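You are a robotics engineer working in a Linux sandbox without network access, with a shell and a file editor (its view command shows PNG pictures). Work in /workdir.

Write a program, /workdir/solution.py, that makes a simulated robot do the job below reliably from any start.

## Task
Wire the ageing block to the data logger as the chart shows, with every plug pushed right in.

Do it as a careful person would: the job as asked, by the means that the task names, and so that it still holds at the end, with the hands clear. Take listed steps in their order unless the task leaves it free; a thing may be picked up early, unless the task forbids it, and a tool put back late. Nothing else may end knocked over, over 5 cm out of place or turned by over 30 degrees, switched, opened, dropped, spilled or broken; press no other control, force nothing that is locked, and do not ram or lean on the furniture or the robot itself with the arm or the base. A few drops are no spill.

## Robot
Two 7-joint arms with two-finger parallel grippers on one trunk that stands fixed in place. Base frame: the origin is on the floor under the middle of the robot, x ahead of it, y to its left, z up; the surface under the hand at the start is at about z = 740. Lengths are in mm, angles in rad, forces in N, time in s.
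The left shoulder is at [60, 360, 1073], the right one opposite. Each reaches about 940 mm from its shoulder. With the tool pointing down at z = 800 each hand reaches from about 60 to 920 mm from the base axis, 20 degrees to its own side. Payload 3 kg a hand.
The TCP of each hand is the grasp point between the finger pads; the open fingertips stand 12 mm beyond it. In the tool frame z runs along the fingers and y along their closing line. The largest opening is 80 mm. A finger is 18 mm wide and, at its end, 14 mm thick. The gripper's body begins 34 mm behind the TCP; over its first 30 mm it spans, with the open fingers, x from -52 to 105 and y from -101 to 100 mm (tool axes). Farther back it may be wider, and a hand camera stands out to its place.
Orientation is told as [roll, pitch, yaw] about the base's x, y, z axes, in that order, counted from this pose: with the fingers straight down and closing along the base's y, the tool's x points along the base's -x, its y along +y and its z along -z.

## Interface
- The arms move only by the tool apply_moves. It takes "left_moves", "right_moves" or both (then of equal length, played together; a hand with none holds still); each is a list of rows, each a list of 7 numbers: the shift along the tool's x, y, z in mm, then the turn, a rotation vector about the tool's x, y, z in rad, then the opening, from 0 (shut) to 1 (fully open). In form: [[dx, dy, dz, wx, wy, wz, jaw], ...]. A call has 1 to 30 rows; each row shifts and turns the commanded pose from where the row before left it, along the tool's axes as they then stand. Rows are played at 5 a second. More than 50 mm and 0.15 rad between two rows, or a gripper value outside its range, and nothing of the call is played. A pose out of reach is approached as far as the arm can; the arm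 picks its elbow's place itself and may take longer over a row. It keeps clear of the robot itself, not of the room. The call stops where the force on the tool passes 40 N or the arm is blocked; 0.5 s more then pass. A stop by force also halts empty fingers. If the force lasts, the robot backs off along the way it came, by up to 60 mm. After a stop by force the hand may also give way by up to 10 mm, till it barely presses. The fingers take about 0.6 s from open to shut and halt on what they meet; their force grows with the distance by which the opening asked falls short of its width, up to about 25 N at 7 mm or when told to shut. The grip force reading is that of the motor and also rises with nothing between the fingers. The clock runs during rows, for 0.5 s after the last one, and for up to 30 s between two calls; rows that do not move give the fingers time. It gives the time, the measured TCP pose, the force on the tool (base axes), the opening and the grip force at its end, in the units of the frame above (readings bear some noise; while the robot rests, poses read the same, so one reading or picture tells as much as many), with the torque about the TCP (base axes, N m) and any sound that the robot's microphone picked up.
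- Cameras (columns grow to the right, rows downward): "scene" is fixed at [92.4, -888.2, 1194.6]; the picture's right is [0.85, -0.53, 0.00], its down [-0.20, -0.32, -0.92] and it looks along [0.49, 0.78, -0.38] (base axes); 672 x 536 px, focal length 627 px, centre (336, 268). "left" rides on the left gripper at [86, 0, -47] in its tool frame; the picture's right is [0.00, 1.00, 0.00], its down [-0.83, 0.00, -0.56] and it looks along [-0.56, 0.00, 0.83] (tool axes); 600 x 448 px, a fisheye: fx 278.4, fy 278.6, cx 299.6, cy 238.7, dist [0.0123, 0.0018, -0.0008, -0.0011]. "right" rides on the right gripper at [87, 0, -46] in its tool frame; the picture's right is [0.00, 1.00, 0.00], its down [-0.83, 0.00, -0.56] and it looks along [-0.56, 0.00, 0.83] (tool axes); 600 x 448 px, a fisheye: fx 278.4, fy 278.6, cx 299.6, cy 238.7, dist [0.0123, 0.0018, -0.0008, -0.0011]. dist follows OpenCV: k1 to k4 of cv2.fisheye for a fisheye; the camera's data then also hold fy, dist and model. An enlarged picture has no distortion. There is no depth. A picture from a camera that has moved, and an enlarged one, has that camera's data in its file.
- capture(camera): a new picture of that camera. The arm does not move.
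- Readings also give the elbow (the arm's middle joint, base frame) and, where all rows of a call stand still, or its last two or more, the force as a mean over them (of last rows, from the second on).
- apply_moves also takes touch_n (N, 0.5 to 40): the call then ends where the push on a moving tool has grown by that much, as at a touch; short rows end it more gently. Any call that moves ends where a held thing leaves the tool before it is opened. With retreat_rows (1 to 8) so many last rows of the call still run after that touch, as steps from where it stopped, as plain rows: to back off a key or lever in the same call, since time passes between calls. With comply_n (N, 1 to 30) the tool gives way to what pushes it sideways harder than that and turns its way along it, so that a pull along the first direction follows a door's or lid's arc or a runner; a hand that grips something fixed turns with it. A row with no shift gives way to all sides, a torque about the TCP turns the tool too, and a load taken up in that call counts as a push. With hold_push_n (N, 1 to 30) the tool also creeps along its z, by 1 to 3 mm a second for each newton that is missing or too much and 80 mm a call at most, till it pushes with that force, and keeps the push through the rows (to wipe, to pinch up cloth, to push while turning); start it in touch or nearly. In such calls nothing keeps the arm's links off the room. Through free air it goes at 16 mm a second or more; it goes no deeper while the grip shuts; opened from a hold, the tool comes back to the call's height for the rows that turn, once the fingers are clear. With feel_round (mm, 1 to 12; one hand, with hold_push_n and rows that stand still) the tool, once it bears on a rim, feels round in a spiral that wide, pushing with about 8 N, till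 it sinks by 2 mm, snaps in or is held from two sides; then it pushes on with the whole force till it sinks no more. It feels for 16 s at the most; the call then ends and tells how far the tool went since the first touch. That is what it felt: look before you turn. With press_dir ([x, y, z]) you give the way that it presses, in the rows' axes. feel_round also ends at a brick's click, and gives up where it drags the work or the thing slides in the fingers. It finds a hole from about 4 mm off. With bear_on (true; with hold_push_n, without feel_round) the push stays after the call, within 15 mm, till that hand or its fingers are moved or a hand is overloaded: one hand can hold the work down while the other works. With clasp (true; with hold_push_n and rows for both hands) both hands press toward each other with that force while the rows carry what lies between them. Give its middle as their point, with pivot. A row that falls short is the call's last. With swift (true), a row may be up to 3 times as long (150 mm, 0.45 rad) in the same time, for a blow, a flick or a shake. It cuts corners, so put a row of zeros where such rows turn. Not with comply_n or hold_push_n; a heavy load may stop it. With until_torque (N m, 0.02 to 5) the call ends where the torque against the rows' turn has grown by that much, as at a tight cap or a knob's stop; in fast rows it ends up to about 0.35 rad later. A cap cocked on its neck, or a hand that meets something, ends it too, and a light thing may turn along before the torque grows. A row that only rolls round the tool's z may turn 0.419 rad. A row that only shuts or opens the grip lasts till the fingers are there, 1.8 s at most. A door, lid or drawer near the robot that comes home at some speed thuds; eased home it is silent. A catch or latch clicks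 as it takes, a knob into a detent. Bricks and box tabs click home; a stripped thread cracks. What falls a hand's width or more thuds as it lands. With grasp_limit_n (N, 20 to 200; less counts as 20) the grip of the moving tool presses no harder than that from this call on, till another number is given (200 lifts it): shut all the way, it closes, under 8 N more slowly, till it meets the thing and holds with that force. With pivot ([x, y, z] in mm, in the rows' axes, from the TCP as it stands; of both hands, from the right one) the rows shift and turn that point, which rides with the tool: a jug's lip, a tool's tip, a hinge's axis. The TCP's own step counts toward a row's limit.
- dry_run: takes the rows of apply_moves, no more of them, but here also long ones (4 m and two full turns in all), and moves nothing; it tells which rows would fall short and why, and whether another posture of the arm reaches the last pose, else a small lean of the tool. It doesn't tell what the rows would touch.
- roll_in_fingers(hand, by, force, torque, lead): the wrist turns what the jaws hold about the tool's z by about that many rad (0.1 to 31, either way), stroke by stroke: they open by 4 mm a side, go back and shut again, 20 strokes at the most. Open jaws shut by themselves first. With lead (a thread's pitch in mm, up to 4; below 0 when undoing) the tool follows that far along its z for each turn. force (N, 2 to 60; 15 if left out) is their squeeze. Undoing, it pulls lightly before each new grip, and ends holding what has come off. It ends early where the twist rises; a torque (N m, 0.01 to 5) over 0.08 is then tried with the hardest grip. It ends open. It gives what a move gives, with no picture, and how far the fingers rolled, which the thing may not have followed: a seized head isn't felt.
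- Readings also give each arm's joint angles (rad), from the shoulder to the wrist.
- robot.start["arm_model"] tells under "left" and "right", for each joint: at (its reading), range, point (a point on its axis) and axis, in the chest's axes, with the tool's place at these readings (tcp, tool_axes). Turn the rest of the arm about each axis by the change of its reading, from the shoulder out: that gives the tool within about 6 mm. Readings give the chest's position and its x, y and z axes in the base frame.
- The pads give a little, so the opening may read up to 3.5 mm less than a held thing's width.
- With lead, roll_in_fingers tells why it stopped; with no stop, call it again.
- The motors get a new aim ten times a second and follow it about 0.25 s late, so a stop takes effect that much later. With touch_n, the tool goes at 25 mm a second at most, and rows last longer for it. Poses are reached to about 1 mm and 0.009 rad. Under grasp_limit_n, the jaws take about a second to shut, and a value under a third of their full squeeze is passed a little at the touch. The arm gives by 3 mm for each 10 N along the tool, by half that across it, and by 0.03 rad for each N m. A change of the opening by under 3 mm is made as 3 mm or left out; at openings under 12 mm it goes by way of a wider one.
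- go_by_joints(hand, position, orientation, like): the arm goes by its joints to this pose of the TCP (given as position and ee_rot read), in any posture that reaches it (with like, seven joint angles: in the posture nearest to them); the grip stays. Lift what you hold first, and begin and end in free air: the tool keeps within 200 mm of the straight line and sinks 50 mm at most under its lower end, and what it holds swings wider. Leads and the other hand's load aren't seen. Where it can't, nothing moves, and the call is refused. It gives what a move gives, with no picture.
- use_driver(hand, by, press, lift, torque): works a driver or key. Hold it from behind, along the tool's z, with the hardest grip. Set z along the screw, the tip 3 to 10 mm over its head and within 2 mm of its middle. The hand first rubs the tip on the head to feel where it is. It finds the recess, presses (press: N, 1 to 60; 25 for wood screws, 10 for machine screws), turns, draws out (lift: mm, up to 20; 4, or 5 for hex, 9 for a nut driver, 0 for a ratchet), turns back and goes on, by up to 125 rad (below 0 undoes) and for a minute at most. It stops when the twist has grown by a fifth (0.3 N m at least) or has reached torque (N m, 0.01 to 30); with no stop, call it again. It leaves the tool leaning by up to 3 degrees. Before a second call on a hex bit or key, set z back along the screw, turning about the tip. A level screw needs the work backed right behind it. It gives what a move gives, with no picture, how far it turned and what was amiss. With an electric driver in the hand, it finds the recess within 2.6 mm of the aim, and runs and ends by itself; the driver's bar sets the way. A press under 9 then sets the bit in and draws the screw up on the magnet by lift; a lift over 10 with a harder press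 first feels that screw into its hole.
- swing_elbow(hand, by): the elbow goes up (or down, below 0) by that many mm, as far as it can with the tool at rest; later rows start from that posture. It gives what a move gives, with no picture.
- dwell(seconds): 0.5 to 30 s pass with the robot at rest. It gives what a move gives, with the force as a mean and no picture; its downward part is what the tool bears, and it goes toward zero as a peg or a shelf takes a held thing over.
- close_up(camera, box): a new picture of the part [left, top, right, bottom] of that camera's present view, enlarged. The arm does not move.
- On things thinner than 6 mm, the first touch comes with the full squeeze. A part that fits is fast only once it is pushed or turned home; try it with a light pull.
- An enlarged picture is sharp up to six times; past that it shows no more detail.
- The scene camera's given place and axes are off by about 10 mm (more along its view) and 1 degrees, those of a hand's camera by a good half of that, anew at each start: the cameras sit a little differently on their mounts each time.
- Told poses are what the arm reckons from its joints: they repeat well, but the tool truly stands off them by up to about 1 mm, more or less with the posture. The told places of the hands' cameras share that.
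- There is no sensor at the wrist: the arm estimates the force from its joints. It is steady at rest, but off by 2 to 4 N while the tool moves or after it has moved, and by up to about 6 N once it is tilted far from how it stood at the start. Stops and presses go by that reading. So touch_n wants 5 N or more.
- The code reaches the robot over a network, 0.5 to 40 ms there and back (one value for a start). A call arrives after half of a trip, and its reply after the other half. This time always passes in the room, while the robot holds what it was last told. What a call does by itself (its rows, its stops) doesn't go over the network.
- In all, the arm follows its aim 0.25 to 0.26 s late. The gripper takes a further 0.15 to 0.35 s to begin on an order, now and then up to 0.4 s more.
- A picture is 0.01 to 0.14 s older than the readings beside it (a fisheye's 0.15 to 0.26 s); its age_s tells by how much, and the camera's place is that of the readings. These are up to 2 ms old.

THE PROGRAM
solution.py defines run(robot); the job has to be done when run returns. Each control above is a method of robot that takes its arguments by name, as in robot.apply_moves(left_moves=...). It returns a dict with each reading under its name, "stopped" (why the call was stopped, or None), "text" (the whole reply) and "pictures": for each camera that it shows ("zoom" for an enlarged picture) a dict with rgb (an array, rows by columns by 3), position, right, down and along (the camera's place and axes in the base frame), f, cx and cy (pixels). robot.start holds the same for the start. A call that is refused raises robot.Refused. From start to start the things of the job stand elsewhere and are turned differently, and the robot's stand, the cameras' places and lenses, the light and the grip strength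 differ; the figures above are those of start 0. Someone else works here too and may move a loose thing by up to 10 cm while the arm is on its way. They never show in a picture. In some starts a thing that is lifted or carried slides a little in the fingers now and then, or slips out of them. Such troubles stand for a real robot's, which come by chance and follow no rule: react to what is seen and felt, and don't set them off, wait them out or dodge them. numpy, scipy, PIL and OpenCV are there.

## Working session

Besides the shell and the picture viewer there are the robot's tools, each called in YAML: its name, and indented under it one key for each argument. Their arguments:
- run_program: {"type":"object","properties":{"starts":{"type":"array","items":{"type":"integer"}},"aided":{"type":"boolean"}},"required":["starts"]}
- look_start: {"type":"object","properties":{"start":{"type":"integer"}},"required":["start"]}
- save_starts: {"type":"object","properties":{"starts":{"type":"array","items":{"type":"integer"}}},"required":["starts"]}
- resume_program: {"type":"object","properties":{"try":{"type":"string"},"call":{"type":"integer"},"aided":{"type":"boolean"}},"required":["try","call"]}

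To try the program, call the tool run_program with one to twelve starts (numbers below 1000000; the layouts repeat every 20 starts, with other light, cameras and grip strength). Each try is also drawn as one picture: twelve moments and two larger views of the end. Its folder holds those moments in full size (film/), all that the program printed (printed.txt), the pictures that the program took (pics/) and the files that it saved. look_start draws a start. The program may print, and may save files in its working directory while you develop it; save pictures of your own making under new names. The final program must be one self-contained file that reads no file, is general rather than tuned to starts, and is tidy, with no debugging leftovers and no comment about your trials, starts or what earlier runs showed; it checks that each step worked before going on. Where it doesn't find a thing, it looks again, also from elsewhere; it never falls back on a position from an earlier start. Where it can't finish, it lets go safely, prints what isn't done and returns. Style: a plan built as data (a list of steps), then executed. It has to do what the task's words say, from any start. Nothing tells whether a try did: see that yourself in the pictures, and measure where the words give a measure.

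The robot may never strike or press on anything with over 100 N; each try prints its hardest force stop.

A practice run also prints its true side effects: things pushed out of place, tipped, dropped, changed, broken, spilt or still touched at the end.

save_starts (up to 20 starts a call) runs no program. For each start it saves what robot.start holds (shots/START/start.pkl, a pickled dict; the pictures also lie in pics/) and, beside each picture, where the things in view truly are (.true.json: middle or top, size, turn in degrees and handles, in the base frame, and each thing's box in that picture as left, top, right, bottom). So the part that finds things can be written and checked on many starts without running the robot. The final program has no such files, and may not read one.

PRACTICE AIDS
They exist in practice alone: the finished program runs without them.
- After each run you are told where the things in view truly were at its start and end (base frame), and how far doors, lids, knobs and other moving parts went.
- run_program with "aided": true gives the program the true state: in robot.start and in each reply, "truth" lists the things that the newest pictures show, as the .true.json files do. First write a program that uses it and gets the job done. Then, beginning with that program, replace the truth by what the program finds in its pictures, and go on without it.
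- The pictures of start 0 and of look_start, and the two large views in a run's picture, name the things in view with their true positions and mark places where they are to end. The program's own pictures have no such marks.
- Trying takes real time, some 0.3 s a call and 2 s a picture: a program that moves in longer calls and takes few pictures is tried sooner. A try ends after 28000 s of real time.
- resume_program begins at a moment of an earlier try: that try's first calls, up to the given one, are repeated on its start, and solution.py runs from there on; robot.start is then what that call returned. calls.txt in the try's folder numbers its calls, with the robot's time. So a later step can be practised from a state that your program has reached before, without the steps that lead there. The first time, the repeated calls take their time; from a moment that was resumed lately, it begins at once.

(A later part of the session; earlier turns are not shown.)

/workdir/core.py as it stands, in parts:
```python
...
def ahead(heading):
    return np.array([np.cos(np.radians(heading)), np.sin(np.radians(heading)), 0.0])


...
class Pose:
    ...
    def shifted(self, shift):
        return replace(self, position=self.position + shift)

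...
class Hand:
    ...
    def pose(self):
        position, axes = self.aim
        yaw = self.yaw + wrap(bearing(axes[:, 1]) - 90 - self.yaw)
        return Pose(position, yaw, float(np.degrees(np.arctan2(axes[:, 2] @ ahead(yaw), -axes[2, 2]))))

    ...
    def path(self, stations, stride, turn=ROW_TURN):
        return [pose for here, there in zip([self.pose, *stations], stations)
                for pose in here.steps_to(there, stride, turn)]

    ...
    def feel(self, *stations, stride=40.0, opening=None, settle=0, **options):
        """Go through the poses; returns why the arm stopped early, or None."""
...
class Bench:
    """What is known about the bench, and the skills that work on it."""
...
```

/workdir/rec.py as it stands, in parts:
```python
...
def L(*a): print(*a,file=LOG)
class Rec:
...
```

run_program:
  starts: [15]
  aided: true

```text
start 15: the program ran to its end; ended at 71 s after 44 calls; force stops 2, the hardest at 40 N; side effects: none; picture: runs/015_start15/film.png
truly, at the start (base frame, mm): red lead middle [463.0, -378.0, 741.0]; red plug middle [593.0, -324.0, 746.0], turned -77.0 degrees; red plug middle [604.0, -372.0, 746.0], turned -77.0 degrees; yellow lead middle [658.0, 250.0, 742.0]; yellow plug middle [782.0, 306.0, 746.0], turned -67.0 degrees; yellow plug middle [801.0, 260.0, 746.0], turned -67.0 degrees; green lead middle [440.0, -90.0, 740.0]; green plug middle [532.0, -197.0, 746.0], turned -149.0 degrees; green plug middle [489.0, -222.0, 746.0], turned -149.0 degrees; blue lead middle [477.0, 100.0, 742.0]; blue plug middle [582.0, 194.0, 746.0], turned -59.0 degrees; blue plug middle [609.0, 152.0, 746.0], turned -59.0 degrees; black lead middle [718.0, -494.0, 742.0]; black plug middle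 [814.0, -390.0, 746.0], turned -53.0 degrees; black plug middle [844.0, -430.0, 746.0], turned -53.0 degrees; ageing block middle [762.0, 47.0, 800.0], turned -77.0 degrees
truly, at the end (base frame, mm): red lead middle [463.0, -378.0, 741.0]; red plug middle [593.0, -324.0, 746.0], turned -77.0 degrees; red plug middle [604.0, -372.0, 746.0], turned -77.0 degrees; yellow lead middle [658.0, 250.0, 742.0]; yellow plug middle [782.0, 306.0, 746.0], turned -67.0 degrees; green lead middle [440.0, -90.0, 740.0]; green plug middle [532.0, -197.0, 746.0], turned -149.0 degrees; green plug middle [489.0, -222.0, 746.0], turned -149.0 degrees; blue lead middle [477.0, 100.0, 742.0]; blue plug middle [582.0, 194.0, 746.0], turned -59.0 degrees; blue plug middle [609.0, 152.0, 746.0], turned -59.0 degrees; black lead middle [718.0, -494.0, 742.0]; black plug middle [814.0, -390.0, 746.0], turned -53.0 degrees; black plug middle [844.0, -430.0, 746.0], turned -53.0 degrees; data logger middle [746.0, -196.0, 790.0], turned -97.0 degrees; ageing block middle [762.0, 47.0, 800.0], turned -77.0 degrees
chart: A-red-2, B-yellow-1, C-green-4, D-blue-5, E-black-3
```

```bash
cd /workdir; grep -v 'calibrate\|capture' runs/015_start15/log.txt | cut -c1-200 | tail -18
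```

```text
#29  r 7 [653.4, -113.5, 780.5] [0, -42, 2] F [-2.0, 0.5, 0.4] w 0.0 stopped in row 4 (right hand): the force on the tool passed its limit at 40 N (the readings are from after the stop); the commanded
#30  r 8 [628.2, -114.4, 900.3] [0, -42, 2] F [-0.7, 0.7, 1.5] w 0.0  
#31 relocate r 6 [540.8, -201.8, 889.3] [0, -38, 2] F [-1.3, 0.1, -0.1] w 0.0  
MOVED [0.4 0.5 0. ] -0.14889989503389933
#33  r 4 [629.2, -114.3, 900.0] [0, -42, 2] F [-2.2, 0.5, 0.6] w 0.0  
#34  r 8 [648.7, -113.4, 780.2] [0, -42, 2] F [-0.5, 0.8, 0.8] w 0.0  
clear 5.28212929439708
#35  r 7 [669.5, -107.9, 780.2] [1, -42, 1] F [-10.9, 8.0, 0.5] w 0.0  
#36  r 8 [649.4, -114.1, 899.2] [0, -42, 1] F [-0.5, -0.4, 1.1] w 0.0  
#37 relocate r 6 [542.6, -201.8, 889.7] [0, -38, 2] F [-0.2, -0.4, 0.9] w 0.0  
MOVED [9.4 0.1 0. ] -5.053848708956988
#39  r 4 [647.5, -105.7, 900.5] [0, -42, -4] F [-0.7, 0.4, -0.5] w 0.0  
#40  r 8 [665.7, -106.2, 780.3] [0, -42, -4] F [-1.5, -0.1, -1.0] w 0.0  
clear 5.282129294397109
#41  r 7 [680.1, -103.2, 783.0] [0, -42, -4] F [-3.1, -0.1, 1.1] w 0.0 stopped in row 7 (right hand): the force on the tool passed its limit at 40 N (the readings are from after the stop); the command
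#42  r 8 [655.4, -101.4, 898.3] [0, -42, -4] F [-1.1, 0.0, 0.0] w 0.0  
#43 relocate r 6 [551.3, -184.7, 889.8] [0, -38, -3] F [-1.7, -0.3, 0.4] w 0.0  
MOVED [5.4 0.2 0. ] -3.039766809299602
```

```bash
cd /workdir; cat > solution.py <<'E'
import sys; sys.path.insert(0,'/workdir')
from rec import *
from core import *
np.set_printoptions(precision=1,suppress=True)
def run(robot):
    r=Rec(robot); b=Bench(r); h=b.hands['right']
    d=ahead(1.6); p=h.pose
    for k in range(1,24):
        s=h.feel(p.shifted(d*(3+1.3*k)),settle=1); L('   T',h.reply['right_ft_torque'])
        if s: p=h.pose.shifted(-d*(3+1.3*k))
E
```

```text
(no output)
```

resume_program:
  try: "015_start15"
  call: 28
  aided: true

```text
start 15: the program crashed; ended at 46 s after 0 calls; force stops 0; side effects: none; picture: runs/016_start15/film.png
truly, at the start (base frame, mm): red lead middle [463.0, -378.0, 741.0]; red plug middle [593.0, -324.0, 746.0], turned -77.0 degrees; red plug middle [604.0, -372.0, 746.0], turned -77.0 degrees; yellow lead middle [658.0, 250.0, 742.0]; yellow plug middle [782.0, 306.0, 746.0], turned -67.0 degrees; yellow plug middle [801.0, 260.0, 746.0], turned -67.0 degrees; green lead middle [440.0, -90.0, 740.0]; green plug middle [532.0, -197.0, 746.0], turned -149.0 degrees; green plug middle [489.0, -222.0, 746.0], turned -149.0 degrees; blue lead middle [477.0, 100.0, 742.0]; blue plug middle [582.0, 194.0, 746.0], turned -59.0 degrees; blue plug middle [609.0, 152.0, 746.0], turned -59.0 degrees; black lead middle [718.0, -494.0, 742.0]; black plug middle [814.0, -390.0, 746.0], turned -53.0 degrees; black plug middle [844.0, -430.0, 746.0], turned -53.0 degrees; ageing block middle [762.0, 47.0, 800.0], turned -77.0 degrees
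truly, at the end (base frame, mm): red lead middle [463.0, -378.0, 741.0]; red plug middle [593.0, -324.0, 746.0], turned -77.0 degrees; red plug middle [604.0, -372.0, 746.0], turned -77.0 degrees; yellow lead middle [658.0, 250.0, 742.0]; yellow plug middle [782.0, 306.0, 746.0], turned -67.0 degrees; yellow plug middle [801.0, 260.0, 746.0], turned -67.0 degrees; green lead middle [440.0, -90.0, 740.0]; green plug middle [532.0, -197.0, 746.0], turned -149.0 degrees; green plug middle [489.0, -222.0, 746.0], turned -149.0 degrees; blue lead middle [477.0, 100.0, 742.0]; blue plug middle [582.0, 194.0, 746.0], turned -59.0 degrees; blue plug middle [609.0, 152.0, 746.0], turned -59.0 degrees; black lead middle [718.0, -494.0, 742.0]; black plug middle [814.0, -390.0, 746.0], turned -53.0 degrees; black plug middle [844.0, -430.0, 746.0], turned -53.0 degrees; data logger middle [730.0, -197.0, 790.0], turned -89.0 degrees
Traceback (most recent call last):
  File "solution.py", line 6, in run
    r=Rec(robot); b=Bench(r); h=b.hands['right']
                    ~~~~~^^^
  File "/workdir/core.py", line 591, in __init__
    self.hands = {name: Hand(robot, name) for name in ("left", "right")}
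                        ~~~~^^^^^^^^^^^^^
  File "/workdir/core.py", line 495, in __init__
    camera, (position, axes) = View(robot.start["pictures"][name]), self.tool
                                    ~~~~~~~~~~~~~~~~~~~~~~~^^^^^^
KeyError: 'left'
```

```bash
cd /workdir; cat runs/016_start15/log.txt | cut -c1-120 | paste - -
```

```text
(no output)
```

```bash
cd /workdir && ls && ls src runs data && wc -l src/*.py
```

```text
__pycache__
aid1.py
ba0.py
cam.py
core.py
data
devlib.py
dv.py
lay.py
mont.py
obs.pkl
pics
rec.py
runs
shots
solution.py
src
start0
t1.py
t2.py
t3.py
t4.py
t5.py
t6.py
t7.py
t8.py
t9.py
v
x0.npy
data:
0
1
10
11
12
13
14
15
16
17
18
19
2
3
4
5
6
7
8
9

runs:
002_start0
003_start0
004_start0
005_start0
006_start9
007_start9
008_start0
008_start1
008_start2
008_start3
008_start4
008_start5
008_start6
008_start7
008_start8
008_start9
009_start10
009_start11
009_start12
009_start13
009_start14
009_start15
009_start16
009_start17
009_start18
009_start19
010_start0
010_start15
011_start0
012_start0
012_start15
013_start0
013_start15
014_start15
015_start15
016_start15

src:
a_base.py
b_boxes.py
c_chart.py
e_hand.py
f_bench.py
  201 src/a_base.py
  157 src/b_boxes.py
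   83 src/c_chart.py
  140 src/e_hand.py
  139 src/f_bench.py
  720 total
```

```bash
cd /workdir && cat src/a_base.py src/b_boxes.py
```

```text
"""Wire the ageing block to the data logger as the wiring chart shows.

Lengths are in mm and angles in degrees unless a name says otherwise.  A heading
is a direction on the table: 0 is straight ahead of the robot, 90 to its left.
"""
from dataclasses import dataclass, field, replace
from itertools import permutations, product

import cv2
import numpy as np
from scipy.optimize import least_squares, linear_sum_assignment
from scipy.sparse import coo_matrix
from scipy.sparse.csgraph import dijkstra
from scipy.spatial.transform import Rotation

TABLE = 740.0
UP = np.array([0.0, 0.0, 1.0])

# Each lead's colour as a share of the table top's red, green and blue.
COLOURS = {"red": (0.98, 0.31, 0.28), "yellow": (1.52, 1.18, 0.32), "green": (0.29, 0.68, 0.41),
           "blue": (0.34, 0.64, 1.13), "black": (0.26, 0.25, 0.26)}

BOX_WIDTH, BOX_DEPTH, BOX_HEIGHT = 210.0, 120.0, 100.0
SOCKET_HEIGHT, SOCKET_PITCH = 45.0, 40.0

PLUG_LENGTH, PLUG_WIDTH, PLUG_HEIGHT = 34.0, 22.0, 13.0
PIN_LENGTH, RELIEF_LENGTH = 15.0, 7.0

PAD_THICKNESS = 8.45
PAD_TIP_EDGE = np.array([8.5, 0.0, 11.5])  # the pads' edge that the camera sees, tool frame


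class Trouble(Exception):
    """A step did not work; the message says what was seen or felt."""


# ---------------------------------------------------------------- geometry

def ahead(heading):
    return np.array([np.cos(np.radians(heading)), np.sin(np.radians(heading)), 0.0])


def leftward(heading):
    return ahead(heading + 90.0)


def bearing(vector):
    return float(np.degrees(np.arctan2(vector[1], vector[0])))


def wrap(angle):
    return (angle + 180.0) % 360.0 - 180.0


def at_height(point, height):
    """The point that lies `height` above the table, over `point`."""
    return np.array([point[0], point[1], TABLE + height])


def body_axes(heading, pitch=0.0, roll=0.0):
    """Columns: forward, left and up of a thing whose nose is raised by `pitch`."""
    return Rotation.from_euler("xyz", [roll, -pitch, heading], degrees=True).as_matrix()


def tool_axes(yaw, lean):
    """Fingers down, tipped toward `yaw` by `lean`; the camera trails behind them."""
    return body_axes(yaw, lean) @ np.diag([-1.0, 1.0, -1.0])


@dataclass
class Solid:
    """A cuboid: its centre, its axes as columns and its half sizes along them."""
    centre: np.ndarray
    axes: np.ndarray
    half: np.ndarray

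    @classmethod
    def spanning(cls, origin, axes, low, high):
        low, high = np.array(low, float), np.array(high, float)
        return cls(origin + axes @ (low + high) / 2, axes, (high - low) / 2)

    def corners(self, margin=0.0):
        return self.centre + np.array(list(product((-1, 1), repeat=3))) * (self.half + margin) @ self.axes.T


def least_gap(ours, theirs):
    """The smallest gap between two sets of cuboids; negative where they overlap."""
    (centre_a, axes_a, half_a), (centre_b, axes_b, half_b) = (
        [np.array([getattr(solid, part) for solid in solids]) for part in ("centre", "axes", "half")]
        for solids in zip(*product(ours, theirs)))
    rows_a, rows_b = axes_a.transpose(0, 2, 1), axes_b.transpose(0, 2, 1)
    crossed = np.cross(rows_a[:, :, None], rows_b[:, None]).reshape(-1, 9, 3)
    lines = np.concatenate([rows_a, rows_b, crossed], axis=1)
    apart = (np.abs(lines @ (centre_a - centre_b)[..., None]) - np.abs(lines @ axes_a) @ half_a[..., None]
             - np.abs(lines @ axes_b) @ half_b[..., None])[..., 0]
    length = np.linalg.norm(lines, axis=-1)
    return float(np.where(length > 1e-3, apart / np.maximum(length, 1e-3), -np.inf).max(axis=1).min())


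# ---------------------------------------------------------------- pictures

class View:
    """A picture with its camera.

    `tool` is the hand's position and axes at the time.  `mount` tells how the camera differs
    from its told data: a shift, a turn and a change of focal length.
    """

    def __init__(self, picture, tool=None, mount=np.zeros(7)):
        self.picture, self.tool = picture, tool
        self.rgb = picture["rgb"]
        told = np.array([picture[name] for name in ("right", "down", "along")], float)
        self.position = np.array(picture["position"], float) + mount[:3] @ told
        self.axes = Rotation.from_rotvec(mount[3:6]).as_matrix() @ told
        self.axes[:2] *= 1.0 + mount[6]
        self.focal = np.array([picture["f"], picture.get("fy", picture["f"])])
        self.centre = np.array([picture["cx"], picture["cy"]]) - 0.5
        self.bend = [*picture["dist"][::-1], 1.0] if picture.get("model") == "fisheye" else None

    def remounted(self, mount):
        return View(self.picture, self.tool, mount)

    def project(self, points):
        local = (np.asarray(points, float) - self.position) @ self.axes.T
        if self.bend is None:
            gain = 1.0 / np.maximum(local[..., 2], 1e-3)
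        else:
            radius = np.hypot(local[..., 0], local[..., 1]) + 1e-9
            angle = np.arctan2(radius, local[..., 2])
            gain = angle * np.polyval(self.bend, angle ** 2) / radius
        return self.centre + self.focal * local[..., :2] * gain[..., None]

    def shows(self, points):
        """Which points fall inside the picture."""
        pixels = self.project(points)
        inside = ((pixels > 1) & (pixels < np.array(self.rgb.shape[1::-1]) - 2)).all(-1)
        return inside & (np.linalg.norm((pixels - self.centre) / self.focal, axis=-1) < 1.03
                         if self.bend else True)

    def sample(self, points):
        """The colours at a two-dimensional array of points."""
        pixels = self.project(points).astype(np.float32)
        return cv2.remap(self.rgb.astype(np.float32), pixels, None, cv2.INTER_LINEAR)

    def miss(self, point, pixel):
        """How far, in mm across the line of sight, `point` is from where it was seen."""
        distance = np.linalg.norm(np.asarray(point) - self.position, axis=-1)
        return (self.project(point) - pixel) / self.focal * distance[..., None]


def grid(middle, across, down, width, height, scale):
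    """The points of a flat rectangle, `scale` of them to the mm, as rows by columns."""
    columns, rows = (
        (np.arange(count) - (count - 1) / 2) / scale
        for count in (round(width * scale), round(height * scale)))
    return middle + columns[None, :, None] * across + rows[:, None, None] * down


def grey(image):
    return image.mean(axis=-1, dtype=np.float32)


def best_match(image, template):
    """(score, offset): where `template` fits best, in pixels from the image's middle."""
    checks = np.indices(image.shape).sum(axis=0) % 2  # keeps blank areas from scoring by chance
    scores = cv2.matchTemplate(image + checks.astype(np.float32), template, cv2.TM_CCOEFF_NORMED)
    _, score, _, (column, row) = cv2.minMaxLoc(scores)
    if not (0 < row < scores.shape[0] - 1 and 0 < column < scores.shape[1] - 1):
        return 0.0, np.zeros(2)
    peak = [index + vertex(*line) for index, line in (
        (column, scores[row, column - 1:column + 2]), (row, scores[row - 1:row + 2, column]))]
    return score, peak - (np.array(scores.shape[::-1]) - 1) / 2


def vertex(before, peak, after):
    """Where a parabola through three samples peaks, counted from the middle one."""
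    return 0.5 * (before - after) / np.minimum(before - 2 * peak + after, -1e-9)


def spot(view, point, across, down, template, scale, reach):
    """(score, point): where a flat pattern is, on its plane and within `reach` of `point`."""
    width, height = np.array(template.shape[::-1]) / scale + 2 * reach
    image = grey(view.sample(grid(point, across, down, width, height, scale)))
    score, (right, below) = best_match(image, template)
    return score, point + (right * across + below * down) / scale


def sweep(view, pattern, scale, planes, margins):
    """(score, point, heading): the plane, of (point, heading, down) ones, that shows `pattern` best."""
    best = (0.0, None, 0.0)
    for point, heading, down in planes:
        score, seen = spot(view, point, -leftward(heading), down, pattern, scale, np.array(margins))
        if score > best[0]:
            best = (score, seen, heading)
    return best


def shrunk(image, factor):
    return cv2.resize(image.astype(np.float32), None, fx=factor, fy=factor, interpolation=cv2.INTER_AREA)


# ---------------------------------------------------------------- the two boxes

FACE_SCALE = 3.0    # pixels to the mm in patterns of a box's face
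SWEEP_SCALE = 0.7   # the same while searching for a box
LABEL_RISE = 25.0   # from a socket up to the middle of its label
FACE_RISE = 12.0    # and to the middle of the strip that holds both


def socket_pattern(shades):
    """One pitch of a socket row; `shades` are the greys of face, plate and holes."""
    points = grid(np.zeros(2), np.array([1, 0]), np.array([0, 1]), SOCKET_PITCH, 28, 4 * FACE_SCALE)
    side, rise = np.abs(points[..., 0]), np.abs(points[..., 1])
    face, plate, hole = shades
    image = np.select([np.hypot(side - 5.5, rise) < 2.8, (side < 16) & (rise < 11)], [hole, plate], face)
    return cv2.GaussianBlur(shrunk(image, 0.25), (0, 0), 0.4 * FACE_SCALE)


@dataclass
class Box:
    """The ageing block or the logger; `middle` is its third socket, `heading` points into it."""
    name: str
    sockets: str
    shades: tuple
    clutter: float = 0.0            # height of the things on its lid
    middle: np.ndarray = None
    heading: float = 0.0
    face: np.ndarray = None         # how its sockets and labels look

    def socket(self, label):
        return self.middle + (2 - self.sockets.index(label)) * SOCKET_PITCH * leftward(self.heading)

    @property
    def centre(self):
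        return self.middle + BOX_DEPTH / 2 * ahead(self.heading)

    def placed(self, x, y, heading, height=TABLE + SOCKET_HEIGHT):
        return replace(self, middle=np.array([x, y, height]), heading=heading)

    def local(self, points):
        """Points as depth behind the face, offset to the left and height over the table."""
        return (np.asarray(points) - at_height(self.middle, 0)) @ body_axes(self.heading)

    def solids(self):
        """The casing, and the things on its lid, which stand back from its face."""
        foot, axes, side = at_height(self.middle, 0), body_axes(self.heading), BOX_WIDTH / 2
        return [Solid.spanning(foot, axes, (0, -side, 0), (BOX_DEPTH, side, BOX_HEIGHT)),
                Solid.spanning(foot, axes, (30, -side, 0), (BOX_DEPTH, side, BOX_HEIGHT + self.clutter))]

    def learn_face(self, view):
        self.face = grey(view.sample(grid(self.middle + FACE_RISE * UP, -leftward(self.heading), -UP,
                                          5 * SOCKET_PITCH, 52, FACE_SCALE)))

    def label_pattern(self, label):
        cell = np.hsplit(self.face, 5)[self.sockets.index(label)]
        margin = round(5 * FACE_SCALE)
        return cell[:round(26 * FACE_SCALE), margin:-margin]

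    def marks(self):
        """(socket, rise, pattern) for everything on the face that can be spotted."""
        plate = socket_pattern(self.shades)
        for label in self.sockets:
            yield label, 0.0, plate
            if self.face is not None:
                yield label, LABEL_RISE, self.label_pattern(label)


def sightings(box, view, reach):
    """(socket, rise, pixel) for each plate and label that the picture shows clearly."""
    found = []
    for label, rise, pattern in box.marks():
        point = box.socket(label) + rise * UP
        if view.shows(point):
            score, seen = spot(view, point, -leftward(box.heading), -UP, pattern, FACE_SCALE, reach)
            if score > 0.8:
                found.append((label, rise, view.project(seen)))
    return found


def mark_misses(box, view, seen):
    points = np.array([box.socket(label) + rise * UP for label, rise, _ in seen])
    return view.miss(points, np.array([pixel for *_, pixel in seen]))


def refine_box(box, view, reaches=(9.0, 4.0), least=4):
    """The box as this picture shows it, near where it is thought to be; None if it isn't there."""
    for reach in reaches:
        seen = sightings(box, view, reach)
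        if len(seen) < least:
            return None
        guess = np.array([*box.middle[:2], box.heading, TABLE + SOCKET_HEIGHT])

        def misses(values):
            return np.r_[mark_misses(box.placed(*values), view, seen).ravel(),
                         (values - guess) * [0.02, 0.02, 0.05, 0.1]]

        box = box.placed(*least_squares(misses, guess, loss="soft_l1", f_scale=0.3).x)
    agree = np.linalg.norm(mark_misses(box, view, seen), axis=1) < 0.8
    return box if agree.sum() >= max(least, 0.7 * len(seen)) else None


def search_box(box, view):
    """The box, wherever on the bench this picture shows it; None if it doesn't."""
    pattern, rise = (np.tile(socket_pattern(box.shades), 5), 0.0) if box.face is None else (box.face, FACE_RISE)
    pattern = shrunk(pattern, SWEEP_SCALE / FACE_SCALE)
    point, heading = at_height((660, 0), SOCKET_HEIGHT + rise), 0.0
    for depths, turns, breadth in ((range(-240, 241, 12), range(-36, 37, 6), 350),
                                   (range(-16, 17, 4), range(-6, 7, 2), 15)):
        planes = [(point + [depth, 0, 0], heading + turn, -UP) for depth, turn in product(depths, turns)]
        _, point, heading = sweep(view, pattern, SWEEP_SCALE, planes, (breadth, 12))
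        if point is None:
            return None
    return refine_box(box.placed(*point[:2], heading, point[2] - rise), view, least=5)


# ---------------------------------------------------------------- the hand cameras

def pad_corners(view, opening):
    """(point, pixel) for the outer tip corner of each finger pad; None if they don't stand out."""
    position, axes = view.tool
    scale, found = 4.0, []
    for side in (-1, 1):
        pattern = np.ones((16 * 4, 9 * 4), np.float32)
        pattern[4 * 4:, :5 * 4] = 0
        corner = position + axes @ (PAD_TIP_EDGE + [0, side * (opening / 2 + PAD_THICKNESS), 0])
        outward, down = side * axes[:, 1], -axes[:, 2]
        to_middle = 4 * down - 0.5 * outward
        score, seen = spot(view, corner + to_middle, outward, down,
                           cv2.GaussianBlur(pattern, (0, 0), 1.5), scale, 32)
        if score < 0.8:
            return None
        found.append((corner, view.project(seen - to_middle)))
    return found


def fit_mount(pad_view, pads, face_views, boxes):
    """(mount, boxes, error): the camera's seat that explains both the pads and the socket rows.

    `face_views` holds (view, sightings of each box).
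    """
    def unpack(values):
        places = values[7:].reshape(-1, 3)
        return values[:7], [box.placed(*place) for box, place in zip(boxes, places)]

    def misses(values):
        mount, placed = unpack(values)
        parts = [3.0 * pad_view.remounted(mount).miss(*map(np.array, zip(*pads))).ravel(),
                 mount * np.repeat([0.01, 10.0, 5.0], [3, 3, 1])]
        for view, seen in face_views:
            parts += [mark_misses(box, view.remounted(mount), marks).ravel()
                      for box, marks in zip(placed, seen) if marks]
        return np.concatenate(parts)

    guess = np.concatenate([np.zeros(7), *[[*box.middle[:2], box.heading] for box in boxes]])
    result = least_squares(misses, guess, x_scale="jac")
    return *unpack(result.x), float(np.sqrt(np.mean(result.fun ** 2)))
```

```bash
cd /workdir && cat src/e_hand.py src/f_bench.py
```

```text
# ---------------------------------------------------------------- the hands

FULL_OPENING = 80.0
ARM_SPAN = 708.0        # shoulder to wrist, a little short of stretched
ROW_TURN = 7.5

# The gripper as cuboids in the tool frame: palm, front box, camera and wrist.
HAND_PARTS = [((-21, -103, -118), (21, 103, -37)), ((-53, -18, -88), (-21, 18, -42)),
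              ((21, -18, -90), (113, 18, -52)), ((-55, -55, -330), (55, 55, -118))]


@dataclass
class Pose:
    position: np.ndarray
    yaw: float = 0.0
    lean: float = 0.0

    @property
    def axes(self):
        return tool_axes(self.yaw, self.lean)

    def shifted(self, shift):
        return replace(self, position=self.position + shift)

    def at(self, height):
        return replace(self, position=at_height(self.position, height))

    def steps_to(self, goal, stride, turn=ROW_TURN):
        """Evenly spaced poses up to `goal`, itself included."""
        way, yaw, lean = goal.position - self.position, goal.yaw - self.yaw, goal.lean - self.lean
        count = int(np.ceil(max(np.linalg.norm(way) / stride, np.hypot(yaw, lean) / turn, 1e-6)))
        return [Pose(self.position + way * part, self.yaw + yaw * part, self.lean + lean * part)
                for part in np.arange(1, count + 1) / count]

    def solids(self, opening):
        """The room that the gripper takes up at this pose."""
        tips, knuckles = opening / 2 + 14, opening / 2 + 27
        parts = HAND_PARTS + [((-9, -tips, -5), (9, tips, 12)), ((-11, -knuckles, -37), (11, knuckles, -14))]
        axes = self.axes
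        return [Solid.spanning(self.position, axes, low, high) for low, high in parts]


class Hand:
    """One arm with its gripper and camera."""

    def __init__(self, robot, name):
        self.robot, self.name = robot, name
        self.side = 1.0 if name == "left" else -1.0
        self.mount = np.zeros(7)
        self.opening = FULL_OPENING
        self.reply = robot.start
        self.aim = self.tool
        self.yaw = 0.0
        camera, (position, axes) = View(robot.start["pictures"][name]), self.tool
        self.tool_from_camera = camera.axes @ (position - camera.position), camera.axes @ axes

    def reading(self, name):
        return np.array(self.reply[f"{self.name}_{name}"], float)

    @property
    def tool(self):
        turn = Rotation.from_euler("xyz", self.reading("ee_rot")).as_matrix()
        return self.reading("position"), turn @ tool_axes(0, 0)

    @property
    def width(self):
        return float(self.reading("gripper_width"))

    @property
    def pose(self):
        position, axes = self.aim
        yaw = self.yaw + wrap(bearing(axes[:, 1]) - 90 - self.yaw)
        return Pose(position, yaw, float(np.degrees(np.arctan2(axes[:, 2] @ ahead(yaw), -axes[2, 2]))))

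    @property
    def home(self):
        return Pose(at_height((370, 470 * self.side), 280))

    def spans(self, pose):
        """A quick test of reach, from the arm's length and the wrist's range of turn."""
        along = pose.axes[:, 2]
        way = pose.position - 207 * along - [60, 360 * self.side, 1073]
        span = np.hypot(way @ along, np.linalg.norm(np.cross(way, along)) - 88)
        return 215 < span < ARM_SPAN and -185 < self.side * (pose.yaw - bearing(way)) < 100

    def rows(self, poses):
        (position, axes), rows = self.aim, []
        for pose in poses:
            turn = Rotation.from_matrix(axes.T @ pose.axes).as_rotvec()
            rows.append([*map(float, [*axes.T @ (pose.position - position), *turn]), self.opening / FULL_OPENING])
            position, axes = pose.position, pose.axes
        return {f"{self.name}_moves": rows}

    def path(self, stations, stride, turn=ROW_TURN):
        return [pose for here, there in zip([self.pose, *stations], stations)
                for pose in here.steps_to(there, stride, turn)]

    def reaches(self, *stations):
        """Whether the arm can really go through these poses from where it is."""
        if not all(map(self.spans, stations)):
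            return False
        return "fall short" not in self.robot.dry_run(**self.rows(self.path(stations, 1000, 90)[:30]))["text"]

    def feel(self, *stations, stride=40.0, opening=None, settle=0, **options):
        """Go through the poses; returns why the arm stopped early, or None."""
        if opening is not None:
            self.opening = float(opening)
        poses = self.path(stations, stride) + [stations[-1]] * settle
        for first in range(0, len(poses), 30):
            batch = poses[first:first + 30]
            self.reply = self.robot.apply_moves(**self.rows(batch), **options)
            position, axes = self.tool
            self.yaw = min(batch[::-1], key=lambda pose: np.linalg.norm(pose.position - position)
                           + 100 * np.linalg.norm(pose.axes - axes)).yaw
            lag, twist = batch[-1].position - position, Rotation.from_matrix(axes.T @ batch[-1].axes).as_rotvec()
            if self.reply["stopped"] or np.linalg.norm(lag) > 15 or np.linalg.norm(twist) > 0.1:
                self.aim = position, axes
                return self.reply["stopped"] or "it fell short"
            self.aim = position + lag / 2, axes @ Rotation.from_rotvec(twist / 2).as_matrix()
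        return None

    def move(self, *stations, **options):
        stopped = self.feel(*stations, **options)
        if stopped:
            raise Trouble(f"the {self.name} arm stopped: {stopped}")

    def set_opening(self, opening):
        self.move(self.pose, opening=opening, settle=4)

    def look(self, box=None):
        """A picture from the hand's camera, or an enlarged one of the part `box` of it."""
        if box is None:
            picture = self.robot.capture(camera=self.name)["pictures"][self.name]
        else:
            picture = self.robot.close_up(camera=self.name, box=box)["pictures"]["zoom"]
        camera = View(picture)
        offset, turn = self.tool_from_camera
        return View(picture, (camera.position + offset @ camera.axes, camera.axes.T @ turn), self.mount)


# ---------------------------------------------------------------- the bench

SAFE_HEIGHT = 165.0     # the fingers pass over both boxes


class Bench:
    """What is known about the bench, and the skills that work on it."""

    def __init__(self, robot):
        self.hands = {name: Hand(robot, name) for name in ("left", "right")}
        self.block = Box("ageing block", "ABCDE", (160, 105, 30), clutter=21.0)
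        self.logger = Box("data logger", "12345", (60, 160, 25))
        self.chart = None
        self.wiring = {}        # colour: (cell, channel)
        self.plugged = {}       # socket: colour
        self.logger_start = None

    @property
    def boxes(self):
        return self.block, self.logger

    def box_of(self, socket):
        return self.block if socket in self.block.sockets else self.logger

    def remember(self, box):
        box.middle[2] = TABLE + SOCKET_HEIGHT
        if box.name == self.block.name:
            self.block = box
        else:
            self.logger = box

    # ------------------------------------------------------------ getting about

    def obstacles(self, but=None):
        solids = [solid for thing in (*self.boxes, self.chart)
                  if thing is not None and thing.middle is not None for solid in thing.solids()]
        for socket in self.plugged.keys() - {but}:
            box = self.box_of(socket)
            solids.append(Solid.spanning(box.socket(socket), body_axes(box.heading), (-46, -11, -7), (0, 11, 7)))
        return solids

    def clearance(self, poses, opening):
        obstacles = self.obstacles()
        return min(least_gap(pose.solids(opening), obstacles) for pose in poses) if obstacles else np.inf

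    def travel(self, hand, goal, **options):
        """Take a hand to `goal`: straight if that is clear, else over the top of everything."""
        for other in self.hands.values():
            if other is not hand and np.linalg.norm(other.pose.position - other.home.position) > 20:
                self.fly(other, other.home)
        self.fly(hand, goal, **options)

    def fly(self, hand, goal, **options):
        here = hand.pose
        raised = [pose.at(max(pose.position[2] - TABLE, SAFE_HEIGHT)) for pose in (here, goal)]
        drawn_back = [pose.shifted([-100, 0, 0]) for pose in raised]
        routes = [[goal], [*raised, goal], [raised[0], *drawn_back, raised[1], goal]]
        opening = max(hand.width, options.get("opening", 0))
        enough = min(15.0, self.clearance([here, goal], opening) - 0.5)
        margins = (self.clearance(hand.path(route, 20), opening) for route in routes)
        hand.move(*next((route for route, margin in zip(routes, margins) if margin >= enough), routes[-1]), **options)

    def look_from(self, hand, pose, box=None, **options):
        self.travel(hand, pose, settle=2, **options)
        return hand.look(box)

    def facing(self, box):
        """A pose from which the camera sees a box's whole face, clear of the fingers."""
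        return Pose(at_height(box.middle - 130 * ahead(box.heading), 150), box.heading, 38)

    # ------------------------------------------------------------ the survey

    def find_boxes(self, hand):
        for x, y, height in ((420, 0, 210), (380, 80, 250), (380, -120, 250), (500, 0, 270)):
            view = self.look_from(hand, Pose(at_height((x, y), height), 0, 32))
            found = [search_box(box, view) for box in self.boxes]
            if None not in found:
                for box in found:
                    self.remember(box)
                return view
        raise Trouble("the ageing block and the data logger were not both found")

    def find_pads(self, hand):
        for x, y, lean in ((460, 480, -25), (420, 420, -35), (520, 540, -30), (480, 300, -40)):
            view = self.look_from(hand, Pose(at_height((x, y * hand.side), 260), 0, lean), opening=FULL_OPENING)
            pads = pad_corners(view, hand.width)
            if pads:
                mount, _, _ = fit_mount(view, pads, [], [])
                if np.linalg.norm(mount[:3]) < 45 and np.linalg.norm(mount[3:6]) < np.radians(3):
                    hand.mount = mount
                    return view, pads
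        raise Trouble(f"the {hand.name} camera does not show the finger pads")

    def calibrate(self, name):
        """Work out how a hand's camera sits, from its own pads and from both socket rows."""
        hand = self.hands[name]
        pad_view, pads = self.find_pads(hand)
        views = [self.find_boxes(hand)]
        between = (self.block.middle + self.logger.middle) / 2
        poses = [Pose(at_height(between - [50, 0, 0], 190), -25 * hand.side, 8), *map(self.facing, self.boxes)]
        views += [self.look_from(hand, pose) for pose in poses]
        boxes = [replace(box, face=None) for box in self.boxes]
        for reach in (12.0, 4.0):
            views = [view.remounted(hand.mount) for view in views]
            seen = [(view, [sightings(box, view, reach) for box in boxes]) for view in views]
            hand.mount, boxes, error = fit_mount(pad_view, pads, seen, boxes)
        if error > 0.7:
            raise Trouble(f"the {name} camera's pictures disagree by {error:.1f} mm")
        for box, view in zip(boxes, views[-2:]):
            view = view.remounted(hand.mount)
            box = refine_box(box, view, least=5)
            if box is None:
                raise Trouble("a socket row was not where it had just been seen")
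            box.learn_face(view)
            self.remember(box)
        self.logger_start = self.logger_start or self.logger

    def study_chart(self):
        hand = self.hands["right"]
        near = (self.block.centre + self.logger.centre) / 2 + [220, 0, 0]
        for back, side, height in ((470, 0, 310), (520, -80, 290), (420, 80, 340)):
            stand = at_height((max(near[0] - back, 400), near[1] + side), height)
            view = self.look_from(hand, Pose(stand, 0, 55), box=[130, 100, 470, 354])
            self.chart = find_chart(view, near)
            self.wiring = self.chart and read_chart(self.chart, view, self.boxes)
            if self.wiring:
                print("chart:", ", ".join(f"{cell}-{colour}-{channel}" for colour, (cell, channel) in self.wiring.items()))
                return
        raise Trouble("the chart could not be read")

    def relocate(self, hand, box):
        """Look at a box again; returns the picture."""
        view = self.look_from(hand, self.facing(box))
        found = refine_box(box, view) or search_box(box, view)
        if found is None:
            return self.find_boxes(hand)
        self.remember(found)
        return view
```

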